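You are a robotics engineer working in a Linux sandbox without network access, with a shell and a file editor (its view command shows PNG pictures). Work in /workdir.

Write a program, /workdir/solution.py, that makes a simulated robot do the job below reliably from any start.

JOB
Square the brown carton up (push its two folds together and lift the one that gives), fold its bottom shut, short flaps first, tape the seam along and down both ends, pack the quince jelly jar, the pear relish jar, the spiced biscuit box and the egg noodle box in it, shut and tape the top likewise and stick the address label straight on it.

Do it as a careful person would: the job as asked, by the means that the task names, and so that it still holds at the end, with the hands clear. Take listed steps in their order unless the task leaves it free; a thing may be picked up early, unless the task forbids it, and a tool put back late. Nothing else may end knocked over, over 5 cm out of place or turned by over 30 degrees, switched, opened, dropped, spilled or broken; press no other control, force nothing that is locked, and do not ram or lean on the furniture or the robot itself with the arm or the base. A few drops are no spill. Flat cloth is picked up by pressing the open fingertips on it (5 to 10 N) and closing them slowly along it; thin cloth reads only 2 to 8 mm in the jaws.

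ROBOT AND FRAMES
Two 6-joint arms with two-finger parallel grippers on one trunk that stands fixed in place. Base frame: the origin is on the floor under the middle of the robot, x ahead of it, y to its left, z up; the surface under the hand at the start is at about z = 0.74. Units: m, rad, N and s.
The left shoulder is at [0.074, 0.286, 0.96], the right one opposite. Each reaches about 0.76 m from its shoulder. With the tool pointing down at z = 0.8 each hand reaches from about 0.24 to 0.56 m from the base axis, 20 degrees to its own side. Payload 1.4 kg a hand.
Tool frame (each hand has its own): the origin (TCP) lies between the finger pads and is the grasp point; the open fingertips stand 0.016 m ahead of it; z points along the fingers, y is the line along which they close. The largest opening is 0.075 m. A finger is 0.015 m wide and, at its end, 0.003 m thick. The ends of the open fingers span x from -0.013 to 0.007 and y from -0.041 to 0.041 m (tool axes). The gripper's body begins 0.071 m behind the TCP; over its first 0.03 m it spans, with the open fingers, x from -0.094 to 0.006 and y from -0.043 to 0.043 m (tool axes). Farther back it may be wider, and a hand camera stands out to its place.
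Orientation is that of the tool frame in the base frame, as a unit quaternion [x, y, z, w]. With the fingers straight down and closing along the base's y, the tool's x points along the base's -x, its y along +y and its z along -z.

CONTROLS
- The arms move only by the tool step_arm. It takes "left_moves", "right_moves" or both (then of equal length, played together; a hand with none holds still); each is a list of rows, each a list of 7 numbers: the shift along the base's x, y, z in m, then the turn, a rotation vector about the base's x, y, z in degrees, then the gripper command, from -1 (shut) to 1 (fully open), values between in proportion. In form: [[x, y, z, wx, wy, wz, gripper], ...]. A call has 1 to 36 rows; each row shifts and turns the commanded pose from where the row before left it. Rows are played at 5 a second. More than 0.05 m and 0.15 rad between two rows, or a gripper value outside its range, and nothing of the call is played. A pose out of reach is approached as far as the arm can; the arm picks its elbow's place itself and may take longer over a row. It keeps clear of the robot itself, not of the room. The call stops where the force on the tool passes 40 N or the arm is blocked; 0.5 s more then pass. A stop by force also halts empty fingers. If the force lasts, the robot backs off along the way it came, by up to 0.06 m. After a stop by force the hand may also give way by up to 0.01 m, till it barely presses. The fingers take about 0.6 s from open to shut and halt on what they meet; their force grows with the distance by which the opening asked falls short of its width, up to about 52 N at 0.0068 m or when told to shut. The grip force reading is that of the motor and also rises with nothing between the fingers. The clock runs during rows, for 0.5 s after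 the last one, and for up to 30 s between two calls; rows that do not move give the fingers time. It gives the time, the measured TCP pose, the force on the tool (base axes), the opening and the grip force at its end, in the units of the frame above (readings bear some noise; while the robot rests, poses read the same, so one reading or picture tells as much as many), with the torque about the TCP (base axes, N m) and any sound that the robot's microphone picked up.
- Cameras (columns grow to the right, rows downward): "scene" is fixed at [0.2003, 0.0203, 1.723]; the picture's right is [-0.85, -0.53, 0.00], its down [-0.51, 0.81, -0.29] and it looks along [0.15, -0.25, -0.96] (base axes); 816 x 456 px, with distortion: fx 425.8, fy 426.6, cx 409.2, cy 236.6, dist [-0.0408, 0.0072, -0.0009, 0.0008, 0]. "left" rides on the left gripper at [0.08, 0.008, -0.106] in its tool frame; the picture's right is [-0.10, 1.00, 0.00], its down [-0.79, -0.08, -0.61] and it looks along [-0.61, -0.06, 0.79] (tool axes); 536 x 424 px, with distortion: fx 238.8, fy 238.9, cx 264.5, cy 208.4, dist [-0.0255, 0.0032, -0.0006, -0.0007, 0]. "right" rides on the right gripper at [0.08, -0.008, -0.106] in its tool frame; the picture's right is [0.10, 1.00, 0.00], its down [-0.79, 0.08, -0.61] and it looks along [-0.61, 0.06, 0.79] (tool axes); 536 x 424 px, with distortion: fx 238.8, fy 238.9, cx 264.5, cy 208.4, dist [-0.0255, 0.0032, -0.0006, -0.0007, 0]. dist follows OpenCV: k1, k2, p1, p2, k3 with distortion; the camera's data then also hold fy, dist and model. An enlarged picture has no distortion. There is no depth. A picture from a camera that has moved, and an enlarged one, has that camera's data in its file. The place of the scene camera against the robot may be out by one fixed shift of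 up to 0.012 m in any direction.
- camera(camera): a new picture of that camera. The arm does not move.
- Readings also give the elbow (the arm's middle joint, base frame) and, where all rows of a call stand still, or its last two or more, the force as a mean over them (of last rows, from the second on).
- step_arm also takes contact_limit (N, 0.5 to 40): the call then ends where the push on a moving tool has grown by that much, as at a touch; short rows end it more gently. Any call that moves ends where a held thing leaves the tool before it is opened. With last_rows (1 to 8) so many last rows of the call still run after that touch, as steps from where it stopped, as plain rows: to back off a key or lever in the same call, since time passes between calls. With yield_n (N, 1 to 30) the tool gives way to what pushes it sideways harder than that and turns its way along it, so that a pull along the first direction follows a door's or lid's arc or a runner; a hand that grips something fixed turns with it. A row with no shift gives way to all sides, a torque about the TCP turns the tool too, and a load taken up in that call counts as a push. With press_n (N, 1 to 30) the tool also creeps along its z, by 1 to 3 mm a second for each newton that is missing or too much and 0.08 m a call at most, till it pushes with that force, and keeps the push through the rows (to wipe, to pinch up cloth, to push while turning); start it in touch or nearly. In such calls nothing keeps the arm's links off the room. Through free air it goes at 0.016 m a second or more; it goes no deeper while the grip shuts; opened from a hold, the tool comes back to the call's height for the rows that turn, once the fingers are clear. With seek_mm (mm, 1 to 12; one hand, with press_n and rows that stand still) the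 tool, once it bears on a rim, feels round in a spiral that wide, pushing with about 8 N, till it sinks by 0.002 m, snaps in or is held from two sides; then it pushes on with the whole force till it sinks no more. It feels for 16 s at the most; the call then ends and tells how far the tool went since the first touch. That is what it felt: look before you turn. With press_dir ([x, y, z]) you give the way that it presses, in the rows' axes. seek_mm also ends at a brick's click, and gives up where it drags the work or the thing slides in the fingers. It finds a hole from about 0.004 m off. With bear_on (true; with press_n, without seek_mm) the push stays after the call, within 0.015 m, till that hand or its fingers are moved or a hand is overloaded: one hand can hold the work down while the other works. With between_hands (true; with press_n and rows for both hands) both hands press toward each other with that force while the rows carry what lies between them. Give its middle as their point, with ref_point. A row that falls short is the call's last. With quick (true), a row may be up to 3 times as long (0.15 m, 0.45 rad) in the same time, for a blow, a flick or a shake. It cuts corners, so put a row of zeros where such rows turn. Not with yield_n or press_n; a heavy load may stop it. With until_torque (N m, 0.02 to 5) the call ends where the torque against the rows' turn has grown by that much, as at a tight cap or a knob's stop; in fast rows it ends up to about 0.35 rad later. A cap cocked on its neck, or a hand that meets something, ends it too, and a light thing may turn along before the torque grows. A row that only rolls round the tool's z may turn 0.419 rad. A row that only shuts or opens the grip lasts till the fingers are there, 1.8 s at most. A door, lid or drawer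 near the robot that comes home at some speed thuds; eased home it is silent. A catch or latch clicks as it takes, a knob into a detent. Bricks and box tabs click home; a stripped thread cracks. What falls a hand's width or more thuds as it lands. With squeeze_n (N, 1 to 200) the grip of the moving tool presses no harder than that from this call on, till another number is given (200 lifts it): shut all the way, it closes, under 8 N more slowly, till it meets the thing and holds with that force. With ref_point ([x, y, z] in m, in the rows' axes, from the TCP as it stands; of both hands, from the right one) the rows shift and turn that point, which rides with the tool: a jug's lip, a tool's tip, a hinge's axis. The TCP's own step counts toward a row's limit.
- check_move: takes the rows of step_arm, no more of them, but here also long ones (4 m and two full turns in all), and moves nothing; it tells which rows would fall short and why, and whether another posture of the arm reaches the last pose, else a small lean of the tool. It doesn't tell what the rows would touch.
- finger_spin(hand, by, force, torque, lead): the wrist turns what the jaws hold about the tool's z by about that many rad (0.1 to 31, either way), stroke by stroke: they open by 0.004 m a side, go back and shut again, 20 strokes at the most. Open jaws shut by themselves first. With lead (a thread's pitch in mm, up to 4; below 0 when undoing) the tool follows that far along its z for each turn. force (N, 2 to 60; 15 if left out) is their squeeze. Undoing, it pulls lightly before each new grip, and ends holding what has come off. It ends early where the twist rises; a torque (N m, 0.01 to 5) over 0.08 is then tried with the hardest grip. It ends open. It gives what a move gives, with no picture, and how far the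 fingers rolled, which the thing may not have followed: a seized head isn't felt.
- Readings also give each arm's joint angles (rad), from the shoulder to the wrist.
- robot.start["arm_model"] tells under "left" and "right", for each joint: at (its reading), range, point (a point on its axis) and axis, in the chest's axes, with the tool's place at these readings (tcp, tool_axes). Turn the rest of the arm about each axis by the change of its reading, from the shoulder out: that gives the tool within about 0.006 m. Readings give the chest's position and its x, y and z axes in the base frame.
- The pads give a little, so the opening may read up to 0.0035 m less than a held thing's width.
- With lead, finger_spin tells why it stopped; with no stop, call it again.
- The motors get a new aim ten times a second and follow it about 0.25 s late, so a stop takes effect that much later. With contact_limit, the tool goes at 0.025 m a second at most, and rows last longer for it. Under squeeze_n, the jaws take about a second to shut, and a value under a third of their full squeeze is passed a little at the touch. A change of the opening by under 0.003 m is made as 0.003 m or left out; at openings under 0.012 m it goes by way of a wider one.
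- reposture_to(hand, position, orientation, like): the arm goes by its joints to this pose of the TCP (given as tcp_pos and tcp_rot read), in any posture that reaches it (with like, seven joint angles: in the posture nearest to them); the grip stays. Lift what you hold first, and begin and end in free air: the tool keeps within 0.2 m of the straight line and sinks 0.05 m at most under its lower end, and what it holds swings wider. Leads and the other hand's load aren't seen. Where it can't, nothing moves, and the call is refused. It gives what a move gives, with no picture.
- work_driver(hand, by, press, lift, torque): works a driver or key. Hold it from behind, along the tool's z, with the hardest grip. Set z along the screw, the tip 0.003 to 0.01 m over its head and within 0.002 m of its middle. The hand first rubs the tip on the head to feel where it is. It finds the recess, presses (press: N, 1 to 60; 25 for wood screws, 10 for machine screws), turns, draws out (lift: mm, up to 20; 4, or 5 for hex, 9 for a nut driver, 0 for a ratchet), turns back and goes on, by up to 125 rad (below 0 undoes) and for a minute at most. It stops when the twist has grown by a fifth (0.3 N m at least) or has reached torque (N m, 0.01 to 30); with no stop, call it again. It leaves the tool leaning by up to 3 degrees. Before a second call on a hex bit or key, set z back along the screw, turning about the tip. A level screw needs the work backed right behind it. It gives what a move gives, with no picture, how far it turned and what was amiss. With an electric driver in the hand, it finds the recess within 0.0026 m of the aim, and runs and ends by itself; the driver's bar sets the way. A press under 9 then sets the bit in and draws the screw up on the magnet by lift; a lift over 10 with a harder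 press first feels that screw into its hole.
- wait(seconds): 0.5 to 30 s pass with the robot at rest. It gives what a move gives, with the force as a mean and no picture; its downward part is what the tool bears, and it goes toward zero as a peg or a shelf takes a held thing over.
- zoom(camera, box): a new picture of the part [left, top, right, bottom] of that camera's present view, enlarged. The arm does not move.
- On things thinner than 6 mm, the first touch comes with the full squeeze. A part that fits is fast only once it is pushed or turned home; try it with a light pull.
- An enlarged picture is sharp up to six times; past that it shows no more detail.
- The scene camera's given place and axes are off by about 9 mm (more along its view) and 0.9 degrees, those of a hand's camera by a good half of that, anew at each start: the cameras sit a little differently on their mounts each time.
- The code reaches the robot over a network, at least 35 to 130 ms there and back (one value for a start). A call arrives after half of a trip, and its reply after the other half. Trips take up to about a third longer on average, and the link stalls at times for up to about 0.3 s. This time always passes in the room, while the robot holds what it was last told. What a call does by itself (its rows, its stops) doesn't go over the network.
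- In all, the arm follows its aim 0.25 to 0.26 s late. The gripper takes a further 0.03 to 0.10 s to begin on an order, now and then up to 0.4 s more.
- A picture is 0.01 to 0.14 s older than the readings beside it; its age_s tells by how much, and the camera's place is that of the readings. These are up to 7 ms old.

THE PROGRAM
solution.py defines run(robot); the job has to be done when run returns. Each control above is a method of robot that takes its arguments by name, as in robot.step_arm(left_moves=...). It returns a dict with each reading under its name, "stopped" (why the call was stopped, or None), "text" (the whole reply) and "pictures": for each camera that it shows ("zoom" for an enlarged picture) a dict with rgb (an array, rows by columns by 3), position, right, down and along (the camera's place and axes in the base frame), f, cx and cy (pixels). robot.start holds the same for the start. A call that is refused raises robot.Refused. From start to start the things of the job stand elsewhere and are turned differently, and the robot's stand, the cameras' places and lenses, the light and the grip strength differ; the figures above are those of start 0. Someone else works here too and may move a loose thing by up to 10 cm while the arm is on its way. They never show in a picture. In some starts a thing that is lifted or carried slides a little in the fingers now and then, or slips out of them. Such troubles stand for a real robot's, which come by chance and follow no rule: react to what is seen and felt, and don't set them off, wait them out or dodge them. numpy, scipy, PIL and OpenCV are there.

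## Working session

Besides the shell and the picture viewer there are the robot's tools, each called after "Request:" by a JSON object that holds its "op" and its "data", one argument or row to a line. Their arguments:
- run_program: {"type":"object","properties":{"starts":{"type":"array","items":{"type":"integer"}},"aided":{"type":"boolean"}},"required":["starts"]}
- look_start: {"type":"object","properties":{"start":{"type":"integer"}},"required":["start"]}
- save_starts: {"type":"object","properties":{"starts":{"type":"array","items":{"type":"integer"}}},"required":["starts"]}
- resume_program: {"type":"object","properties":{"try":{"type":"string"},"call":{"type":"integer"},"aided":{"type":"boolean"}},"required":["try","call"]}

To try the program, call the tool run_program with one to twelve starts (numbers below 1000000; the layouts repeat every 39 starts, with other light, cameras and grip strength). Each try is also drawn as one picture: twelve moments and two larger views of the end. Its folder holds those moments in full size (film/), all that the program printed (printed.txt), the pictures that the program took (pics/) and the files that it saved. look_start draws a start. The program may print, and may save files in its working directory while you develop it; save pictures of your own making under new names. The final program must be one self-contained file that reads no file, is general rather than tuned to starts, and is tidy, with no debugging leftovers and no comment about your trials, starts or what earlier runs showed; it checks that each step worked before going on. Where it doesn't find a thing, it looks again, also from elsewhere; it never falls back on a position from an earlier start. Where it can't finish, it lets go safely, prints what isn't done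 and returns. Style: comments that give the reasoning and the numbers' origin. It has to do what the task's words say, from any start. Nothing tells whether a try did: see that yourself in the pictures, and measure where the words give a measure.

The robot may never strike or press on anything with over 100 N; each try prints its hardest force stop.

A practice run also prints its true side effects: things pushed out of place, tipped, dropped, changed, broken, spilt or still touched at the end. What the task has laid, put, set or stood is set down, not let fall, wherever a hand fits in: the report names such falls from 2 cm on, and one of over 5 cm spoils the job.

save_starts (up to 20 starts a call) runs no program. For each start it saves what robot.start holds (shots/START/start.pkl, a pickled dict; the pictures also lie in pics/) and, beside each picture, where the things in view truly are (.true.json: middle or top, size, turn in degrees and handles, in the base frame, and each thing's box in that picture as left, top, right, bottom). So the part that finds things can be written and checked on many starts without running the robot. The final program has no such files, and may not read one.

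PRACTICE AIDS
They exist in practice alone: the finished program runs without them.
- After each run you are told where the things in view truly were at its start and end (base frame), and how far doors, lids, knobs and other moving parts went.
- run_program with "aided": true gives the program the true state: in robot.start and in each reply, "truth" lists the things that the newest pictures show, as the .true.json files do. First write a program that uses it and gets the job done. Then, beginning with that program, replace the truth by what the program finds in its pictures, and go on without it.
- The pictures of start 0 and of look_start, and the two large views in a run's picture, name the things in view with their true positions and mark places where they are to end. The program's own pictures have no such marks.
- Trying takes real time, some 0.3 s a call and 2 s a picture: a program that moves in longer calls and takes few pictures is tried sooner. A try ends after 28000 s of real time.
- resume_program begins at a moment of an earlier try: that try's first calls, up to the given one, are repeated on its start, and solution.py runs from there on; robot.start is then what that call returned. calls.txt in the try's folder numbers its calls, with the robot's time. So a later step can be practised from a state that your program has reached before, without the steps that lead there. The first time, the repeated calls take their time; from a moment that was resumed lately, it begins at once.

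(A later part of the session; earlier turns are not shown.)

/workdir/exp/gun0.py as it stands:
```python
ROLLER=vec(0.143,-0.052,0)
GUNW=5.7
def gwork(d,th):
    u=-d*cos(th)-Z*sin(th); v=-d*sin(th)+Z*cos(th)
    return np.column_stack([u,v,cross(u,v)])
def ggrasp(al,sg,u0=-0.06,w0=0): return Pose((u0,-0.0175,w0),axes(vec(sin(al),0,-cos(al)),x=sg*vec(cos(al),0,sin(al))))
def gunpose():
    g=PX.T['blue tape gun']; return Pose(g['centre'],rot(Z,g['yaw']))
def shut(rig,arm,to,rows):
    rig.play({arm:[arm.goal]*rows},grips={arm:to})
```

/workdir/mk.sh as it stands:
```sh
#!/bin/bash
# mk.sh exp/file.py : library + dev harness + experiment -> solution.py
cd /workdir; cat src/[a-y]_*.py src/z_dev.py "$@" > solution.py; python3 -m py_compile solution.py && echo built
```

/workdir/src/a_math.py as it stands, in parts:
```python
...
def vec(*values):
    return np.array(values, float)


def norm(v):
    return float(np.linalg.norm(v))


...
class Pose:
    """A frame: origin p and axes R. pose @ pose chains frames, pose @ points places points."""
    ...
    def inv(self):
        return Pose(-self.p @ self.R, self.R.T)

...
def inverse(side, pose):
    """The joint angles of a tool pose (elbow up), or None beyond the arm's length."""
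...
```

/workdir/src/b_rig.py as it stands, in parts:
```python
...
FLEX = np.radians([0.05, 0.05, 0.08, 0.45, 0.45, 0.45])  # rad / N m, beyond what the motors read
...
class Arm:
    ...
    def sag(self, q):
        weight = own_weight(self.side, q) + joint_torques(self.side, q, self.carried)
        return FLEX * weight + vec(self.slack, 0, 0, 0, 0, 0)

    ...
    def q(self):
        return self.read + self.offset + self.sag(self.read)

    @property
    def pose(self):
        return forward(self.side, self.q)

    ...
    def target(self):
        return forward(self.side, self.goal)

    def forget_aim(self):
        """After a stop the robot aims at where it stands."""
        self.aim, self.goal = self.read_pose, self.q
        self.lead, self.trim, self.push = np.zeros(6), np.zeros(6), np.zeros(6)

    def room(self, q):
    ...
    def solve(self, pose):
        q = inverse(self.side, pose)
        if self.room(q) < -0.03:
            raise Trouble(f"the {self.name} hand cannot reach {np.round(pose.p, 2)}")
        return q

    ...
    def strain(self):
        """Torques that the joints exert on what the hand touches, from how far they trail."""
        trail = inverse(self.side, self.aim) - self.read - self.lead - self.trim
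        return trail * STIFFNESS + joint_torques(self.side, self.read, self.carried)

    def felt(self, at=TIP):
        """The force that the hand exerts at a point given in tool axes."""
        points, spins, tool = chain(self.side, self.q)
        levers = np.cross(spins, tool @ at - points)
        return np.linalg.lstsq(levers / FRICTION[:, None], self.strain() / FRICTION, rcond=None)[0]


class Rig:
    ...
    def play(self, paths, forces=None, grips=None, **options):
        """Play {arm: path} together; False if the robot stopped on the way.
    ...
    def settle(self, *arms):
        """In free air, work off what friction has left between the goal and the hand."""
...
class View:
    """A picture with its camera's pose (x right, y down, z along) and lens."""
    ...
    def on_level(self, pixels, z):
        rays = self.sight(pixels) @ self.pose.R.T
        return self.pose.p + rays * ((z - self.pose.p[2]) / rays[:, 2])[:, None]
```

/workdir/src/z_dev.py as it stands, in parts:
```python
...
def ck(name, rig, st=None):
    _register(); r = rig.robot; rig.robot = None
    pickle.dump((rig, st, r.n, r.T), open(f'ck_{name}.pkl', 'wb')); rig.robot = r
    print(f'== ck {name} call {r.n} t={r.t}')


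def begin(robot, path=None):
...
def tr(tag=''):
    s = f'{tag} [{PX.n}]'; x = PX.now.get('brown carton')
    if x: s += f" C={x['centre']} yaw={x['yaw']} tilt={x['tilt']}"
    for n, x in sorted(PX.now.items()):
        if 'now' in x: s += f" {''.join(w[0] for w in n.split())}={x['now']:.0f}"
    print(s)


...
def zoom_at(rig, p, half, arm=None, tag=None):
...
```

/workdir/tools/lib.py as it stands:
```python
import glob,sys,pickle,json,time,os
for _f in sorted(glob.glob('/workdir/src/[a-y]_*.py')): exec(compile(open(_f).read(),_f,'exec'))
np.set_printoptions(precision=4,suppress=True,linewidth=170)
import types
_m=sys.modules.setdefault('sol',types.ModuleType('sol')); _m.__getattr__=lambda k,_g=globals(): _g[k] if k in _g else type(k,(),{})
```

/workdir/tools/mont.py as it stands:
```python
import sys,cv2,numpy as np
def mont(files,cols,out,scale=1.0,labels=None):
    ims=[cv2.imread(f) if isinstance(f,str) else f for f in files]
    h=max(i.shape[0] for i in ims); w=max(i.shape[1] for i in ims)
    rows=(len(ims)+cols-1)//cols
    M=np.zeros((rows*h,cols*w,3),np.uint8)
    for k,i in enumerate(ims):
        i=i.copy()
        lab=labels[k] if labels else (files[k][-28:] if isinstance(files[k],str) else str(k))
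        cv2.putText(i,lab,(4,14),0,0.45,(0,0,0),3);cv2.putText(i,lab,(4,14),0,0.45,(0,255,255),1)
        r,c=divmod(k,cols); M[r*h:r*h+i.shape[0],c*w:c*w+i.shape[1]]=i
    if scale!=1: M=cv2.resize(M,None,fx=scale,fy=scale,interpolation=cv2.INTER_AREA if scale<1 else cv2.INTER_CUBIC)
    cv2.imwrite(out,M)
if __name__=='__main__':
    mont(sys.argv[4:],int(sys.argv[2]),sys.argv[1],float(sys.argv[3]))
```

View /workdir/view/a.jpg

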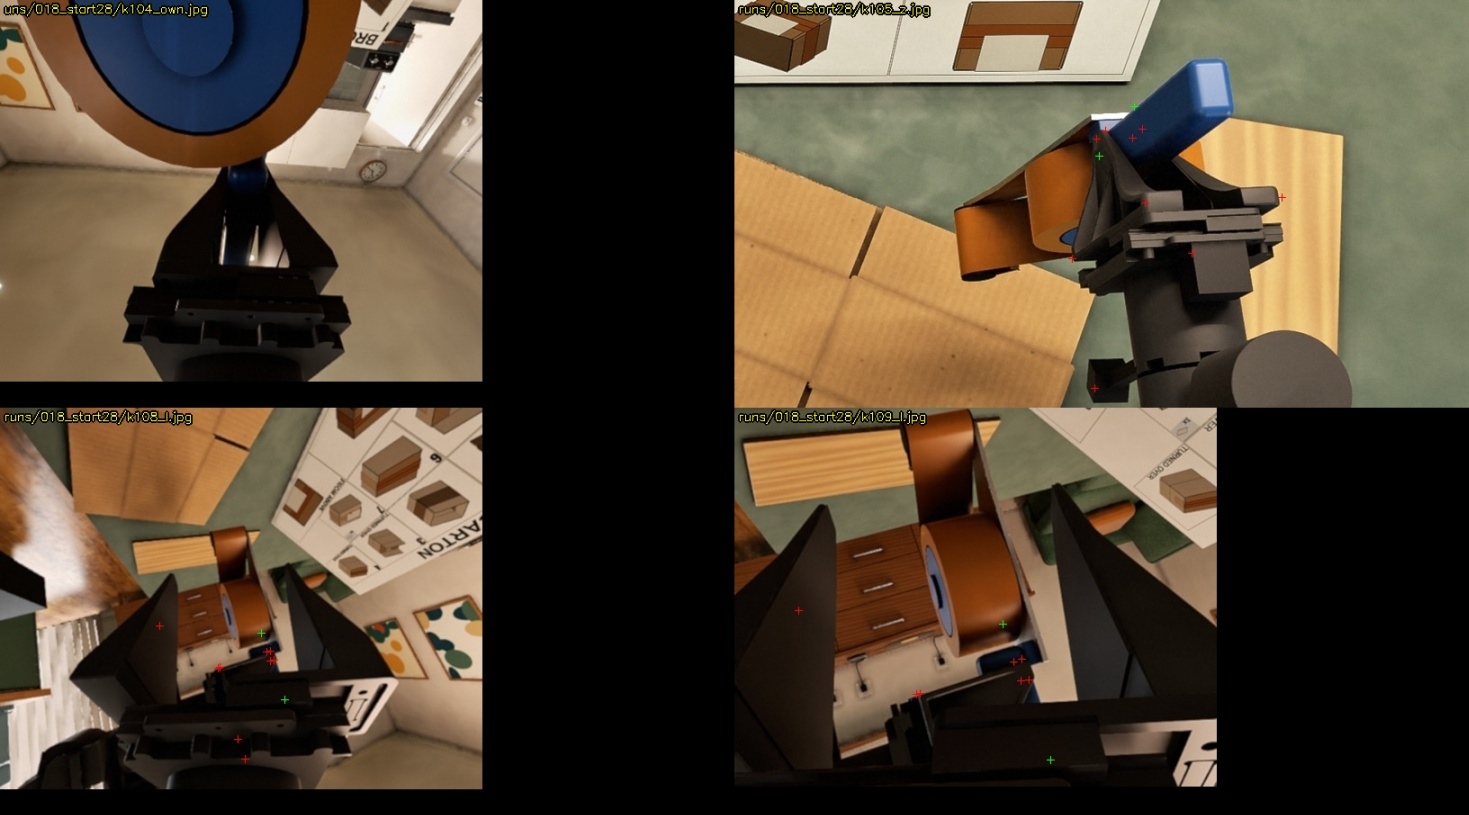

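```bash
cd /workdir
cat > exp/e10.py <<'E'
def run(robot):
    rig,gr=begin(robot,'017_start28/ck_gun.pkl'); L,R=rig.arms
    gr=ggrasp(0,1,-0.056,-0.002); at=gr.inv()@ROLLER
    R.carried=[(gr.inv()@vec(0.005,0,0),-5.2*Z)]
    def P(p,th): return Pose(p,gwork(Y,th))@Pose(-ROLLER)@gr
    def go(p,th,F=None,step=0.01,**kw):
        path=[];T0=R.target@gr.inv(); p0=T0@ROLLER; th0=math.degrees(math.atan2(-T0.R[2,0],-T0.R[1,0]))
        n=int(max(norm(p-p0)/step,abs(th-th0)/(step*300)))+1
        for k in range(1,n+1): path.append(R.solve(P(p0+(p-p0)*k/n,th0+(th-th0)*k/n)))
        rig.play({R:path},None if F is None else {R:(at,np.array(F,float))},**kw)
        print(f'[{PX.n}] th={th} want={p} roller={R.pose@at} F={R.felt(at).round(1)}'); tr()
    a=vec(0.48,-0.31,0.762)
    go(a+0.08*Z,55,step=0.025); rig.settle(R)
    go(a+0.02*Z,55); go(a,55); go(a,55,[0,0,-6]); zoom_at(rig,a,0.1,tag='a')
    go(a+0.03*Y,55,[0,0,-6]); zoom_at(rig,a,0.1,tag='b')
    go(a+0.08*Y,55,[0,0,-6]); go(a+0.12*Y,55,[0,0,-6]); zoom_at(rig,a+0.06*Y,0.12,tag='c')
    ck('laid',rig,gr)
    for th in (80,100,115,130):
        go(a+0.12*Y,th,[0,0,-6]); zoom_at(rig,a+0.1*Y,0.1,tag=f'th{th}')
    go(a+0.14*Y,130,[0,0,-6])
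    go(a+0.16*Y+0.06*Z,110,[0,0,0]); zoom_at(rig,a+0.1*Y,0.14,tag='up')
E
./mk.sh exp/gun0.py exp/e10.py; python3 tools/dry.py
```

```text
built
9   0.762] roller=[ 0.4435 -0.2006  0.7277] F=[-2.8 -0.9  0.7]
 [116] C=[0.475, -0.171, 0.742] yaw=-115.0 tilt=0 bbf=0 btf=0 bw=178 fbf=0 ftf=0 lbf=0 ltf=0 lw=2 rbf=-0 rtf=-0 rw=2
[118] th=100 want=[ 0.48  -0.19   0.762] roller=[ 0.4363 -0.1977  0.7198] F=[ 1.7  0.  -6. ]
 [118] C=[0.475, -0.171, 0.742] yaw=-115.0 tilt=0 bbf=0 btf=0 bw=178 fbf=0 ftf=0 lbf=0 ltf=0 lw=2 rbf=-0 rtf=-0 rw=2
[120] th=115 want=[ 0.48  -0.19   0.762] roller=[ 0.4441 -0.1934  0.7259] F=[ 2.8  1.7 -7.4]
 [120] C=[0.475, -0.171, 0.742] yaw=-115.0 tilt=0 bbf=0 btf=0 bw=178 fbf=0 ftf=0 lbf=0 ltf=0 lw=2 rbf=-0 rtf=-0 rw=2

Traceback (most recent call last):
  File "/workdir/tools/dry.py", line 45, in <module>
    with contextlib.redirect_stdout(buf if '-v' not in sys.argv else sys.stdout): g['run'](mk)
                                                                                  ~~~~~~~~^^^^
  File "/workdir/solution.py", line 726, in run
    go(a+0.12*Y,th,[0,0,-6]); zoom_at(rig,a+0.1*Y,0.1,tag=f'th{th}')
    ~~^^^^^^^^^^^^^^^^^^^^^^
  File "/workdir/solution.py", line 716, in go
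    for k in range(1,n+1): path.append(R.solve(P(p0+(p-p0)*k/n,th0+(th-th0)*k/n)))
                                       ~~~~~~~^^^^^^^^^^^^^^^^^^^^^^^^^^^^^^^^^^^
  File "/workdir/solution.py", line 235, in solve
    raise Trouble(f"the {self.name} hand cannot reach {np.round(pose.p, 2)}")
sol.Trouble: the right hand cannot reach [ 0.48 -0.31  0.92]
```

```bash
cd /workdir; sed -i 's/a=vec(0.48,-0.31,0.762)/a=vec(0.515,-0.29,0.762)/; s/(80,100,115,130)/(80,100,112,124)/; s/0.14\*Y,130/0.14*Y,124/' exp/e10.py; ./mk.sh exp/gun0.py exp/e10.py; python3 tools/dry.py | tail -3
```

```text
built
    raise Trouble(f"the {self.name} hand cannot reach {np.round(pose.p, 2)}")
sol.Trouble: the right hand cannot reach [ 0.52 -0.3   0.91]
```

```bash
cd /workdir; python3 - <<'E'
exec(open('/workdir/tools/lib.py').read()); exec(open('exp/gun0.py').read())
gr=ggrasp(0,1,-0.056,-0.002)
for x in (0.42,0.47,0.52):
  for y in (-0.3,-0.15,0):
    print(x,y,[ (np.degrees(inverse(1,Pose((x,y,z),gwork(Y,th))@Pose(-ROLLER)@gr)[3]).round()) for z in (0.762,0.81,0.85) for th in (0,20,45,90,120)])
E
```

```text
0.42 -0.3 [np.float64(-111.0), np.float64(-105.0), np.float64(-92.0), np.float64(-74.0), np.float64(-93.0), np.float64(-106.0), np.float64(-94.0), np.float64(-73.0), np.float64(-51.0), np.float64(-74.0), np.float64(-99.0), np.float64(-83.0), np.float64(-58.0), np.float64(-37.0), np.float64(-59.0)]
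0.42 -0.15 [np.float64(-83.0), np.float64(-80.0), np.float64(-76.0), np.float64(-74.0), np.float64(-102.0), np.float64(-79.0), np.float64(-73.0), np.float64(-65.0), np.float64(-54.0), np.float64(-74.0), np.float64(-74.0), np.float64(-66.0), np.float64(-55.0), np.float64(-41.0), np.float64(-55.0)]
0.42 0 [np.float64(-42.0), np.float64(-50.0), np.float64(-55.0), np.float64(-68.0), np.float64(-93.0), np.float64(-43.0), np.float64(-46.0), np.float64(-48.0), np.float64(-55.0), np.float64(-74.0), np.float64(-42.0), np.float64(-41.0), np.float64(-41.0), np.float64(-45.0), np.float64(-59.0)]
0.47 -0.3 [np.float64(-103.0), np.float64(-97.0), np.float64(-86.0), np.float64(-73.0), np.float64(-86.0), np.float64(-98.0), np.float64(-88.0), np.float64(-71.0), np.float64(-56.0), np.float64(-72.0), np.float64(-92.0), np.float64(-78.0), np.float64(-58.0), np.float64(-43.0), np.float64(-59.0)]
0.47 -0.15 [np.float64(-77.0), np.float64(-75.0), np.float64(-72.0), np.float64(-72.0), np.float64(-93.0), np.float64(-74.0), np.float64(-68.0), np.float64(-62.0), np.float64(-56.0), np.float64(-74.0), np.float64(-70.0), np.float64(-62.0), np.float64(-53.0), np.float64(-44.0), np.float64(-59.0)]Traceback (most recent call last):
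  File "<stdin>", line 5, in <module>
TypeError: 'NoneType' object is not subscriptable
```

```bash
cd /workdir; sed -i 's/(80,100,112,124)/(80,95,105,114)/; s/0.14\*Y,124/0.14*Y,114/' exp/e10.py; ./mk.sh exp/gun0.py exp/e10.py; python3 tools/dry.py | tail -3
```

```text
built
dry run ok, robot time 23
```

Request:
{"op": "resume_program", "data": {
  "try": "runs/017_start28",
  "call": 102,
  "aided": true
}}

```text
start 28: the program ran to its end; ended at 193 s after 24 calls; force stops 0; side effects: parcel gun is still touched; picture: runs/019_start28/film.png
truly, at the start (base frame, m): quince jelly jar middle [0.365, 0.137, 0.782], turned -95.0 degrees; brown carton inside top [0.434, -0.153, 0.811], turned -115.0 degrees; pear relish jar middle [0.358, 0.042, 0.782], turned -95.0 degrees; spiced biscuit box middle [0.45, 0.135, 0.776], turned -95.0 degrees; egg noodle box middle [0.442, 0.025, 0.781], turned -95.0 degrees; address label middle [0.566, 0.073, 0.823], turned -95.0 degrees; brown carton back bottom flap middle [0.342, -0.259, 0.75], turned to 0.0 degrees (shut 90.0, open 0.0); brown carton back wall middle [0.419, -0.294, 0.75], turned to 178.0 degrees (shut 90.0, open 0.0); brown carton front bottom flap middle [0.398, -0.136, 0.742], turned to 0.0 degrees (shut 90.0, open 0.0); brown carton left bottom flap middle [0.413, -0.113, 0.748], turned to 0.0 degrees (shut 90.0, open 0.0); brown carton left wall middle [0.486, -0.146, 0.748], turned to 2.0 degrees (shut 90.0, open 0.0); brown carton back top flap middle [0.496, -0.33, 0.75], turned to 0.0 degrees (shut 90.0, open 0.0); brown carton front top flap middle [0.552, -0.207, 0.742], turned to 0.0 degrees (shut 90.0, open 0.0); brown carton left top flap middle [0.56, -0.18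, 0.748], turned to 0.0 degrees (shut 90.0, open 0.0); blue tape gun middle [0.475, -0.551, 0.777], turned -11.0 degrees; parts board middle [0.491, 0.079, 0.744], turned -95.0 degrees
truly, at the end (base frame, m): brown carton middle [0.475, -0.171, 0.742], turned -115.0 degrees; quince jelly jar middle [0.365, 0.137, 0.782], turned -95.0 degrees; brown carton inside top [0.434, -0.153, 0.811], turned -115.0 degrees; pear relish jar middle [0.358, 0.042, 0.782], turned -95.0 degrees; spiced biscuit box middle [0.45, 0.135, 0.776], turned -95.0 degrees; egg noodle box middle [0.442, 0.025, 0.781], turned -95.0 degrees; address label middle [0.566, 0.073, 0.823], turned -95.0 degrees; blue tape gun middle [0.526, -0.216, 0.969], turned 83.0 degrees; brown carton left top flap middle [0.56, -0.18, 0.748], turned to 0.4 degrees (shut 90.0, open 0.0); brown carton front top flap middle [0.552, -0.207, 0.742], turned to 0.0 degrees (shut 90.0, open 0.0); brown carton left wall middle [0.486, -0.146, 0.748], turned to 2.0 degrees (shut 90.0, open 0.0); brown carton back top flap middle [0.496, -0.33, 0.75], turned to 0.5 degrees (shut 90.0, open 0.0); brown carton back wall middle [0.419, -0.294, 0.75], turned to 178.0 degrees (shut 90.0, open 0.0); brown carton left bottom flap middle [0.413, -0.113, 0.748], turned to 0.0 degrees (shut 90.0, open 0.0); brown carton front bottom flap middle [0.398, -0.136, 0.742], turned to -0.0 degrees (shut 90.0, open 0.0); leaflet middle [0.777, -0.272, 0.873], turned -90.0 degrees
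truly, parts that move: brown carton back bottom flap turns from 90 (shut) to 0 (open) degrees: 0 at the start, 0 to 0 on the way, 0 at the end; brown carton back wall turns from 90 (shut) to 0 (open) degrees: 178 at the start, 178 to 178 on the way, 178 at the end; brown carton front bottom flap turns from 90 (shut) to 0 (open) degrees: 0 at the start, 0 to 0 on the way, -0 at the end; brown carton left bottom flap turns from 90 (shut) to 0 (open) degrees: 0 at the start, 0 to 0 on the way, 0 at the end; brown carton left wall turns from 90 (shut) to 0 (open) degrees: 2 at the start, 2 to 2 on the way, 2 at the end; brown carton back top flap turns from 90 (shut) to 0 (open) degrees: 0 at the start, 0 to 0.5 on the way, 0.5 at the end; brown carton front top flap turns from 90 (shut) to 0 (open) degrees: 0 at the start, 0 to 0.2 on the way, 0 at the end; brown carton left top flap turns from 90 (shut) to 0 (open) degrees: 0 at the start, 0 to 0.4 on the way, 0.4 at the end
[103] th=55 want=[ 0.515 -0.29   0.842] roller=[ 0.506  -0.2926  0.8284] F=[-0.2  0.3  1.5]
 [103] bbf=0 btf=0 bw=178 fbf=0 ftf=0 lbf=0 ltf=0 lw=2
[107] th=55 want=[ 0.515 -0.29   0.782] roller=[ 0.5164 -0.29    0.7911] F=[ 1.2 -0.6 -1.1]
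 [107] bbf=0 btf=0 bw=178 fbf=0 ftf=0 lbf=0 ltf=0 lw=2
[108] th=55 want=[ 0.515 -0.29   0.762] roller=[ 0.5165 -0.29    0.771 ] F=[ 1.2 -0.5 -0.9]
 [108] bbf=0 btf=0 bw=178 fbf=0 ftf=0 lbf=0 ltf=0 lw=2
[109] th=55 want=[ 0.515 -0.29   0.762] roller=[ 0.493  -0.2889  0.7428] F=[ 1.7 -1.  -4.9]
 [109] bbf=0 btf=0 bw=178 fbf=0 ftf=0 lbf=0 ltf=0 lw=2
[111] th=55 want=[ 0.515 -0.26   0.762] roller=[ 0.4957 -0.2632  0.7435] F=[-0.7  0.3 -2.2]
 [111] C=[0.475, -0.171, 0.742] yaw=-115.0 tilt=0 bbf=0 btf=0 bw=178 fbf=-0 ftf=0 lbf=0 ltf=0 lw=2
[113] th=55 want=[ 0.515 -0.21   0.762] roller=[ 0.4951 -0.2138  0.7426] F=[-0.5  0.2 -1.5]
 [113] C=[0.475, -0.171, 0.742] yaw=-115.0 tilt=0 bw=178 fbf=-0 ftf=0 lbf=0 ltf=0 lw=2
[114] th=55 want=[ 0.515 -0.17   0.762] roller=[ 0.4961 -0.1731  0.7417] F=[-0.  -0.1 -1.3]
 [114] C=[0.475, -0.171, 0.742] yaw=-115.0 tilt=0 bw=178 fbf=-0 ftf=0 lbf=0 ltf=0 lw=2
== ck laid call 115 t=182.1
[116] th=80 want=[ 0.515 -0.17   0.762] roller=[ 0.4895 -0.1775  0.7403] F=[ 1.8 -0.6 -5.1]
 [116] C=[0.475, -0.171, 0.742] yaw=-115.0 tilt=0 bbf=0 btf=0 bw=178 fbf=-0 ftf=0 lbf=0 ltf=0 lw=2
[118] th=95 want=[ 0.515 -0.17   0.762] roller=[ 0.4884 -0.1766  0.7401] F=[ 5.3  0.9 -9.7]
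 [118] C=[0.475, -0.171, 0.742] yaw=-115.0 tilt=0 bbf=0 btf=0 bw=178 fbf=-0 ftf=0 lbf=0 ltf=0 lw=2
[120] th=105 want=[ 0.515 -0.17   0.762] roller=[ 0.4884 -0.1759  0.7396] F=[ 5.4  2.  -9.9]
 [120] C=[0.475, -0.171, 0.742] yaw=-115.0 tilt=0 bbf=0 btf=0 bw=178 fbf=-0 ftf=0 lbf=0 ltf=0 lw=2
[122] th=114 want=[ 0.515 -0.17   0.762] roller=[ 0.4903 -0.1749  0.7403] F=[ 3.1  1.6 -7. ]
 [122] C=[0.475, -0.171, 0.742] yaw=-115.0 tilt=0 bbf=0 btf=0 bw=178 fbf=-0 ftf=0 lbf=0 ltf=0 lw=2
[124] th=114 want=[ 0.515 -0.15   0.762] roller=[ 0.4911 -0.1579  0.7389] F=[ 2.7  1.4 -6.8]
 [124] C=[0.475, -0.171, 0.742] yaw=-115.0 tilt=0 bbf=0 btf=0 bw=178 fbf=-0 ftf=0 lbf=0 ltf=0 lw=2
[125] th=110 want=[ 0.515 -0.13   0.822] roller=[ 0.5156 -0.1264  0.834 ] F=[ 3.   1.2 -2.8]
 [125] C=[0.475, -0.171, 0.742] yaw=-115.0 tilt=0 btf=0 bw=178 fbf=-0 ftf=0 lbf=0 ltf=0 lw=2
```

```bash
cd /workdir; python3 tools/mont.py view/a.jpg 3 0.65 runs/019*/k*.jpg
```

```text
(no output)
```

View /workdir/view/a.jpg

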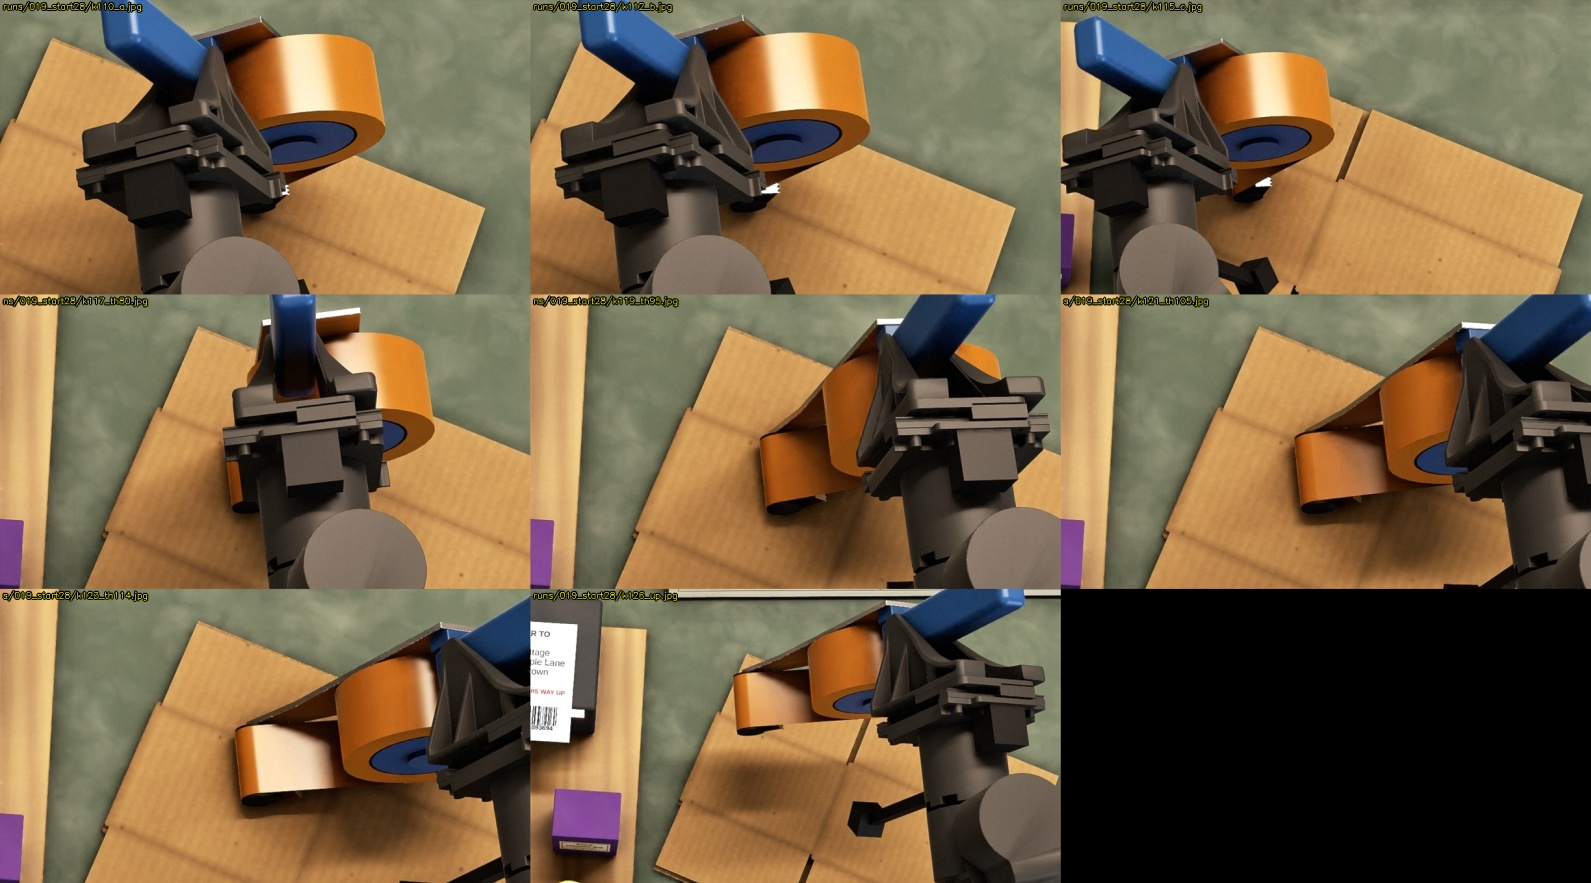

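```bash
cd /workdir; python3 - <<'E'
exec(open('/workdir/tools/lib.py').read())
rig,gr,n,T=pickle.load(open('runs/017_start28/ck_gun.pkl','rb'))
S=pickle.load(open('shots/28/start.pkl','rb')); v=View(S['pictures']['right']); v.pose=rig.right.mount
for f in ('runs/018_start28/k104_own.jpg','runs/017_start28/k095_gun.jpg'):
  im=cv2.imread(f).astype(float)
  for name,m in (('blue',im[...,0]>im[...,2]*1.3),('orange',(im[...,2]>im[...,0]*2.2))):
    m=cv2.morphologyEx(m.astype(np.uint8),cv2.MORPH_OPEN,np.ones((3,3))); m[172:]=0 if name=='blue' else m[172:]; m[190:]=0
    n,lab,st,_=cv2.connectedComponentsWithStats(m); k=1+st[1:,4].argmax(); h=cv2.convexHull(np.argwhere(lab==k)[:,::-1].astype(np.int32))[:,0]; h=h[h[:,1]>4]
    for zt in (-0.022,-0.026,-0.031):
        P=v.on_level(h,zt)[:,:2]; r=least_squares(lambda x:np.linalg.norm(P-x[:2],axis=1)-x[2],[0.08,0,0.04],loss='cauchy',f_scale=0.001); print(name,zt,r.x,np.abs(r.fun).mean())
E
```

```text
blue -0.022 [ 0.0781 -0.028   0.0384] 5.526200763827326e-05
blue -0.026 [ 0.0782 -0.0273  0.0367] 5.280319776110977e-05
blue -0.031 [ 0.0783 -0.0264  0.0345] 4.972922198766741e-05
orange -0.022 [ 0.0756 -0.0267  0.0547] 0.0012825304105832938
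orange -0.026 [ 0.0758 -0.026   0.0523] 0.001226090440843455
orange -0.031 [ 0.076  -0.0252  0.0492] 0.001155469766395009
blue -0.022 [ 0.079  -0.0289  0.0384] 0.00027969000206159414
blue -0.026 [ 0.0791 -0.0282  0.0367] 0.000268198749714552
blue -0.031 [ 0.0792 -0.0272  0.0345] 0.0002538865947651992
orange -0.022 [ 0.0355 -0.0126  0.1005] 0.011509271011507501
orange -0.026 [ 0.0999 -0.0381  0.1076] 0.004485819974828496
orange -0.031 [ 0.0367 -0.0436  0.0596] 0.015714770009640344
```

```bash
cd /workdir; python3 - <<'E'
s=open('src/b_rig.py').read()
s=s.replace("""        return self.read + self.offset + self.sag(self.read)
""","""        return self.read + self.offset + self.sag(self.read) - FLEX * self.strain()
""")
s=s.replace("""        self.aim, self.goal = self.read_pose, self.q
        self.lead, self.trim, self.push = np.zeros(6), np.zeros(6), np.zeros(6)
""","""        self.aim = self.read_pose
        self.lead, self.trim, self.push = np.zeros(6), np.zeros(6), np.zeros(6)
        self.goal = self.q
""")
s=s.replace("""        trail = inverse(self.side, self.aim) - self.read - self.lead - self.trim
""","""        aimed = inverse(self.side, self.aim)
        trail = np.zeros(6) if aimed is None else aimed - self.read - self.lead - self.trim
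""")
open('src/b_rig.py','w').write(s)
s=open('exp/e10.py').read()
s=s.replace("-0.056","-0.048").replace("a=vec(0.515,-0.29,0.762)","a=vec(0.515,-0.29,0.752)").replace("-6]","-9]").replace("(80,95,105,114)","(80,95,109)").replace(",114,",",109,").replace("); tr()",")").replace(",55",",45").replace(",110,",",105,")
open('exp/e10.py','w').write(s)
E
./mk.sh exp/gun0.py exp/e10.py; python3 tools/dry.py | tail -3
```

```text
built
dry run ok, robot time 22
```

Request:
{"op": "resume_program", "data": {
  "try": "runs/017_start28",
  "call": 102
}}

```text
start 28: the program ran to its end; ended at 192 s after 22 calls; force stops 0; side effects: parcel gun is still touched; picture: runs/020_start28/film.png
truly, at the start (base frame, m): quince jelly jar middle [0.365, 0.137, 0.782], turned -95.0 degrees; brown carton inside top [0.434, -0.153, 0.811], turned -115.0 degrees; pear relish jar middle [0.358, 0.042, 0.782], turned -95.0 degrees; spiced biscuit box middle [0.45, 0.135, 0.776], turned -95.0 degrees; egg noodle box middle [0.442, 0.025, 0.781], turned -95.0 degrees; address label middle [0.566, 0.073, 0.823], turned -95.0 degrees; brown carton back bottom flap middle [0.342, -0.259, 0.75], turned to 0.0 degrees (shut 90.0, open 0.0); brown carton back wall middle [0.419, -0.294, 0.75], turned to 178.0 degrees (shut 90.0, open 0.0); brown carton front bottom flap middle [0.398, -0.136, 0.742], turned to 0.0 degrees (shut 90.0, open 0.0); brown carton left bottom flap middle [0.413, -0.113, 0.748], turned to 0.0 degrees (shut 90.0, open 0.0); brown carton left wall middle [0.486, -0.146, 0.748], turned to 2.0 degrees (shut 90.0, open 0.0); brown carton back top flap middle [0.496, -0.33, 0.75], turned to 0.0 degrees (shut 90.0, open 0.0); brown carton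 front top flap middle [0.552, -0.207, 0.742], turned to 0.0 degrees (shut 90.0, open 0.0); brown carton left top flap middle [0.56, -0.18, 0.748], turned to 0.0 degrees (shut 90.0, open 0.0); blue tape gun middle [0.475, -0.551, 0.777], turned -11.0 degrees; parts board middle [0.491, 0.079, 0.744], turned -95.0 degrees
truly, at the end (base frame, m): brown carton middle [0.475, -0.171, 0.742], turned -115.0 degrees; quince jelly jar middle [0.365, 0.137, 0.782], turned -95.0 degrees; brown carton inside top [0.434, -0.153, 0.811], turned -115.0 degrees; pear relish jar middle [0.358, 0.042, 0.782], turned -95.0 degrees; spiced biscuit box middle [0.45, 0.135, 0.776], turned -95.0 degrees; egg noodle box middle [0.442, 0.025, 0.781], turned -95.0 degrees; address label middle [0.566, 0.073, 0.823], turned -95.0 degrees; blue tape gun middle [0.526, -0.203, 0.961], turned 79.0 degrees; brown carton left top flap middle [0.56, -0.18, 0.748], turned to 0.3 degrees (shut 90.0, open 0.0); brown carton left wall middle [0.486, -0.146, 0.748], turned to 2.0 degrees (shut 90.0, open 0.0); brown carton front top flap middle [0.552, -0.207, 0.742], turned to 0.0 degrees (shut 90.0, open 0.0); brown carton back top flap middle [0.496, -0.33, 0.75], turned to 0.5 degrees (shut 90.0, open 0.0); brown carton back wall middle [0.419, -0.294, 0.75], turned to 178.0 degrees (shut 90.0, open 0.0); brown carton left bottom flap middle [0.413, -0.113, 0.748], turned to 0.0 degrees (shut 90.0, open 0.0); brown carton front bottom flap middle [0.398, -0.136, 0.742], turned to 0.0 degrees (shut 90.0, open 0.0); leaflet middle [0.777, -0.272, 0.873], turned -90.0 degrees
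truly, parts that move: brown carton back bottom flap turns from 90 (shut) to 0 (open) degrees: 0 at the start, 0 to 0 on the way, 0 at the end; brown carton back wall turns from 90 (shut) to 0 (open) degrees: 178 at the start, 178 to 178 on the way, 178 at the end; brown carton front bottom flap turns from 90 (shut) to 0 (open) degrees: 0 at the start, 0 to 0 on the way, 0 at the end; brown carton left bottom flap turns from 90 (shut) to 0 (open) degrees: 0 at the start, 0 to 0 on the way, 0 at the end; brown carton left wall turns from 90 (shut) to 0 (open) degrees: 2 at the start, 2 to 2 on the way, 2 at the end; brown carton back top flap turns from 90 (shut) to 0 (open) degrees: 0 at the start, 0 to 0.6 on the way, 0.5 at the end; brown carton front top flap turns from 90 (shut) to 0 (open) degrees: 0 at the start, 0 to 0 on the way, 0 at the end; brown carton left top flap turns from 90 (shut) to 0 (open) degrees: 0 at the start, 0 to 0.4 on the way, 0.3 at the end
[103] th=45 want=[ 0.515 -0.29   0.832] roller=[ 0.5071 -0.2935  0.8188] F=[-0.7  0.6  1.7]
[107] th=45 want=[ 0.515 -0.29   0.772] roller=[ 0.5179 -0.2884  0.7823] F=[ 0.6 -0.4 -0.6]
[108] th=45 want=[ 0.515 -0.29   0.752] roller=[ 0.5064 -0.2944  0.7524] F=[ 1.1 -0.9 -1.4]
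[109] th=45 want=[ 0.515 -0.29   0.752] roller=[ 0.5088 -0.2906  0.7518] F=[ 1.1 -0.2 -8.3]
[111] th=45 want=[ 0.515 -0.26   0.752] roller=[ 0.5096 -0.2662  0.7523] F=[-0.2  0.6 -8.1]
[113] th=45 want=[ 0.515 -0.21   0.752] roller=[ 0.5094 -0.2132  0.7509] F=[-0.7  0.7 -6.9]
[114] th=45 want=[ 0.515 -0.17   0.752] roller=[ 0.5104 -0.1722  0.7496] F=[-0.6  0.5 -6.7]
== ck laid call 115 t=181.9
[116] th=80 want=[ 0.515 -0.17   0.752] roller=[ 0.5098 -0.1652  0.7507] F=[  2.   -0.6 -10. ]
[118] th=95 want=[ 0.515 -0.17   0.752] roller=[ 0.5076 -0.1675  0.751 ] F=[  4.6   0.8 -12.5]
[120] th=109 want=[ 0.515 -0.17   0.752] roller=[ 0.5086 -0.1694  0.7515] F=[  2.8   1.3 -11.2]
[122] th=109 want=[ 0.515 -0.15   0.752] roller=[ 0.5125 -0.1536  0.7508] F=[-0.2 -0.1 -8. ]
[123] th=105 want=[ 0.515 -0.13   0.812] roller=[ 0.5183 -0.1267  0.8274] F=[ 4.7  1.9 -4.5]
```

```bash
cd /workdir; python3 tools/mont.py view/a.jpg 3 0.6 runs/020*/k*.jpg
```

```text
(no output)
```

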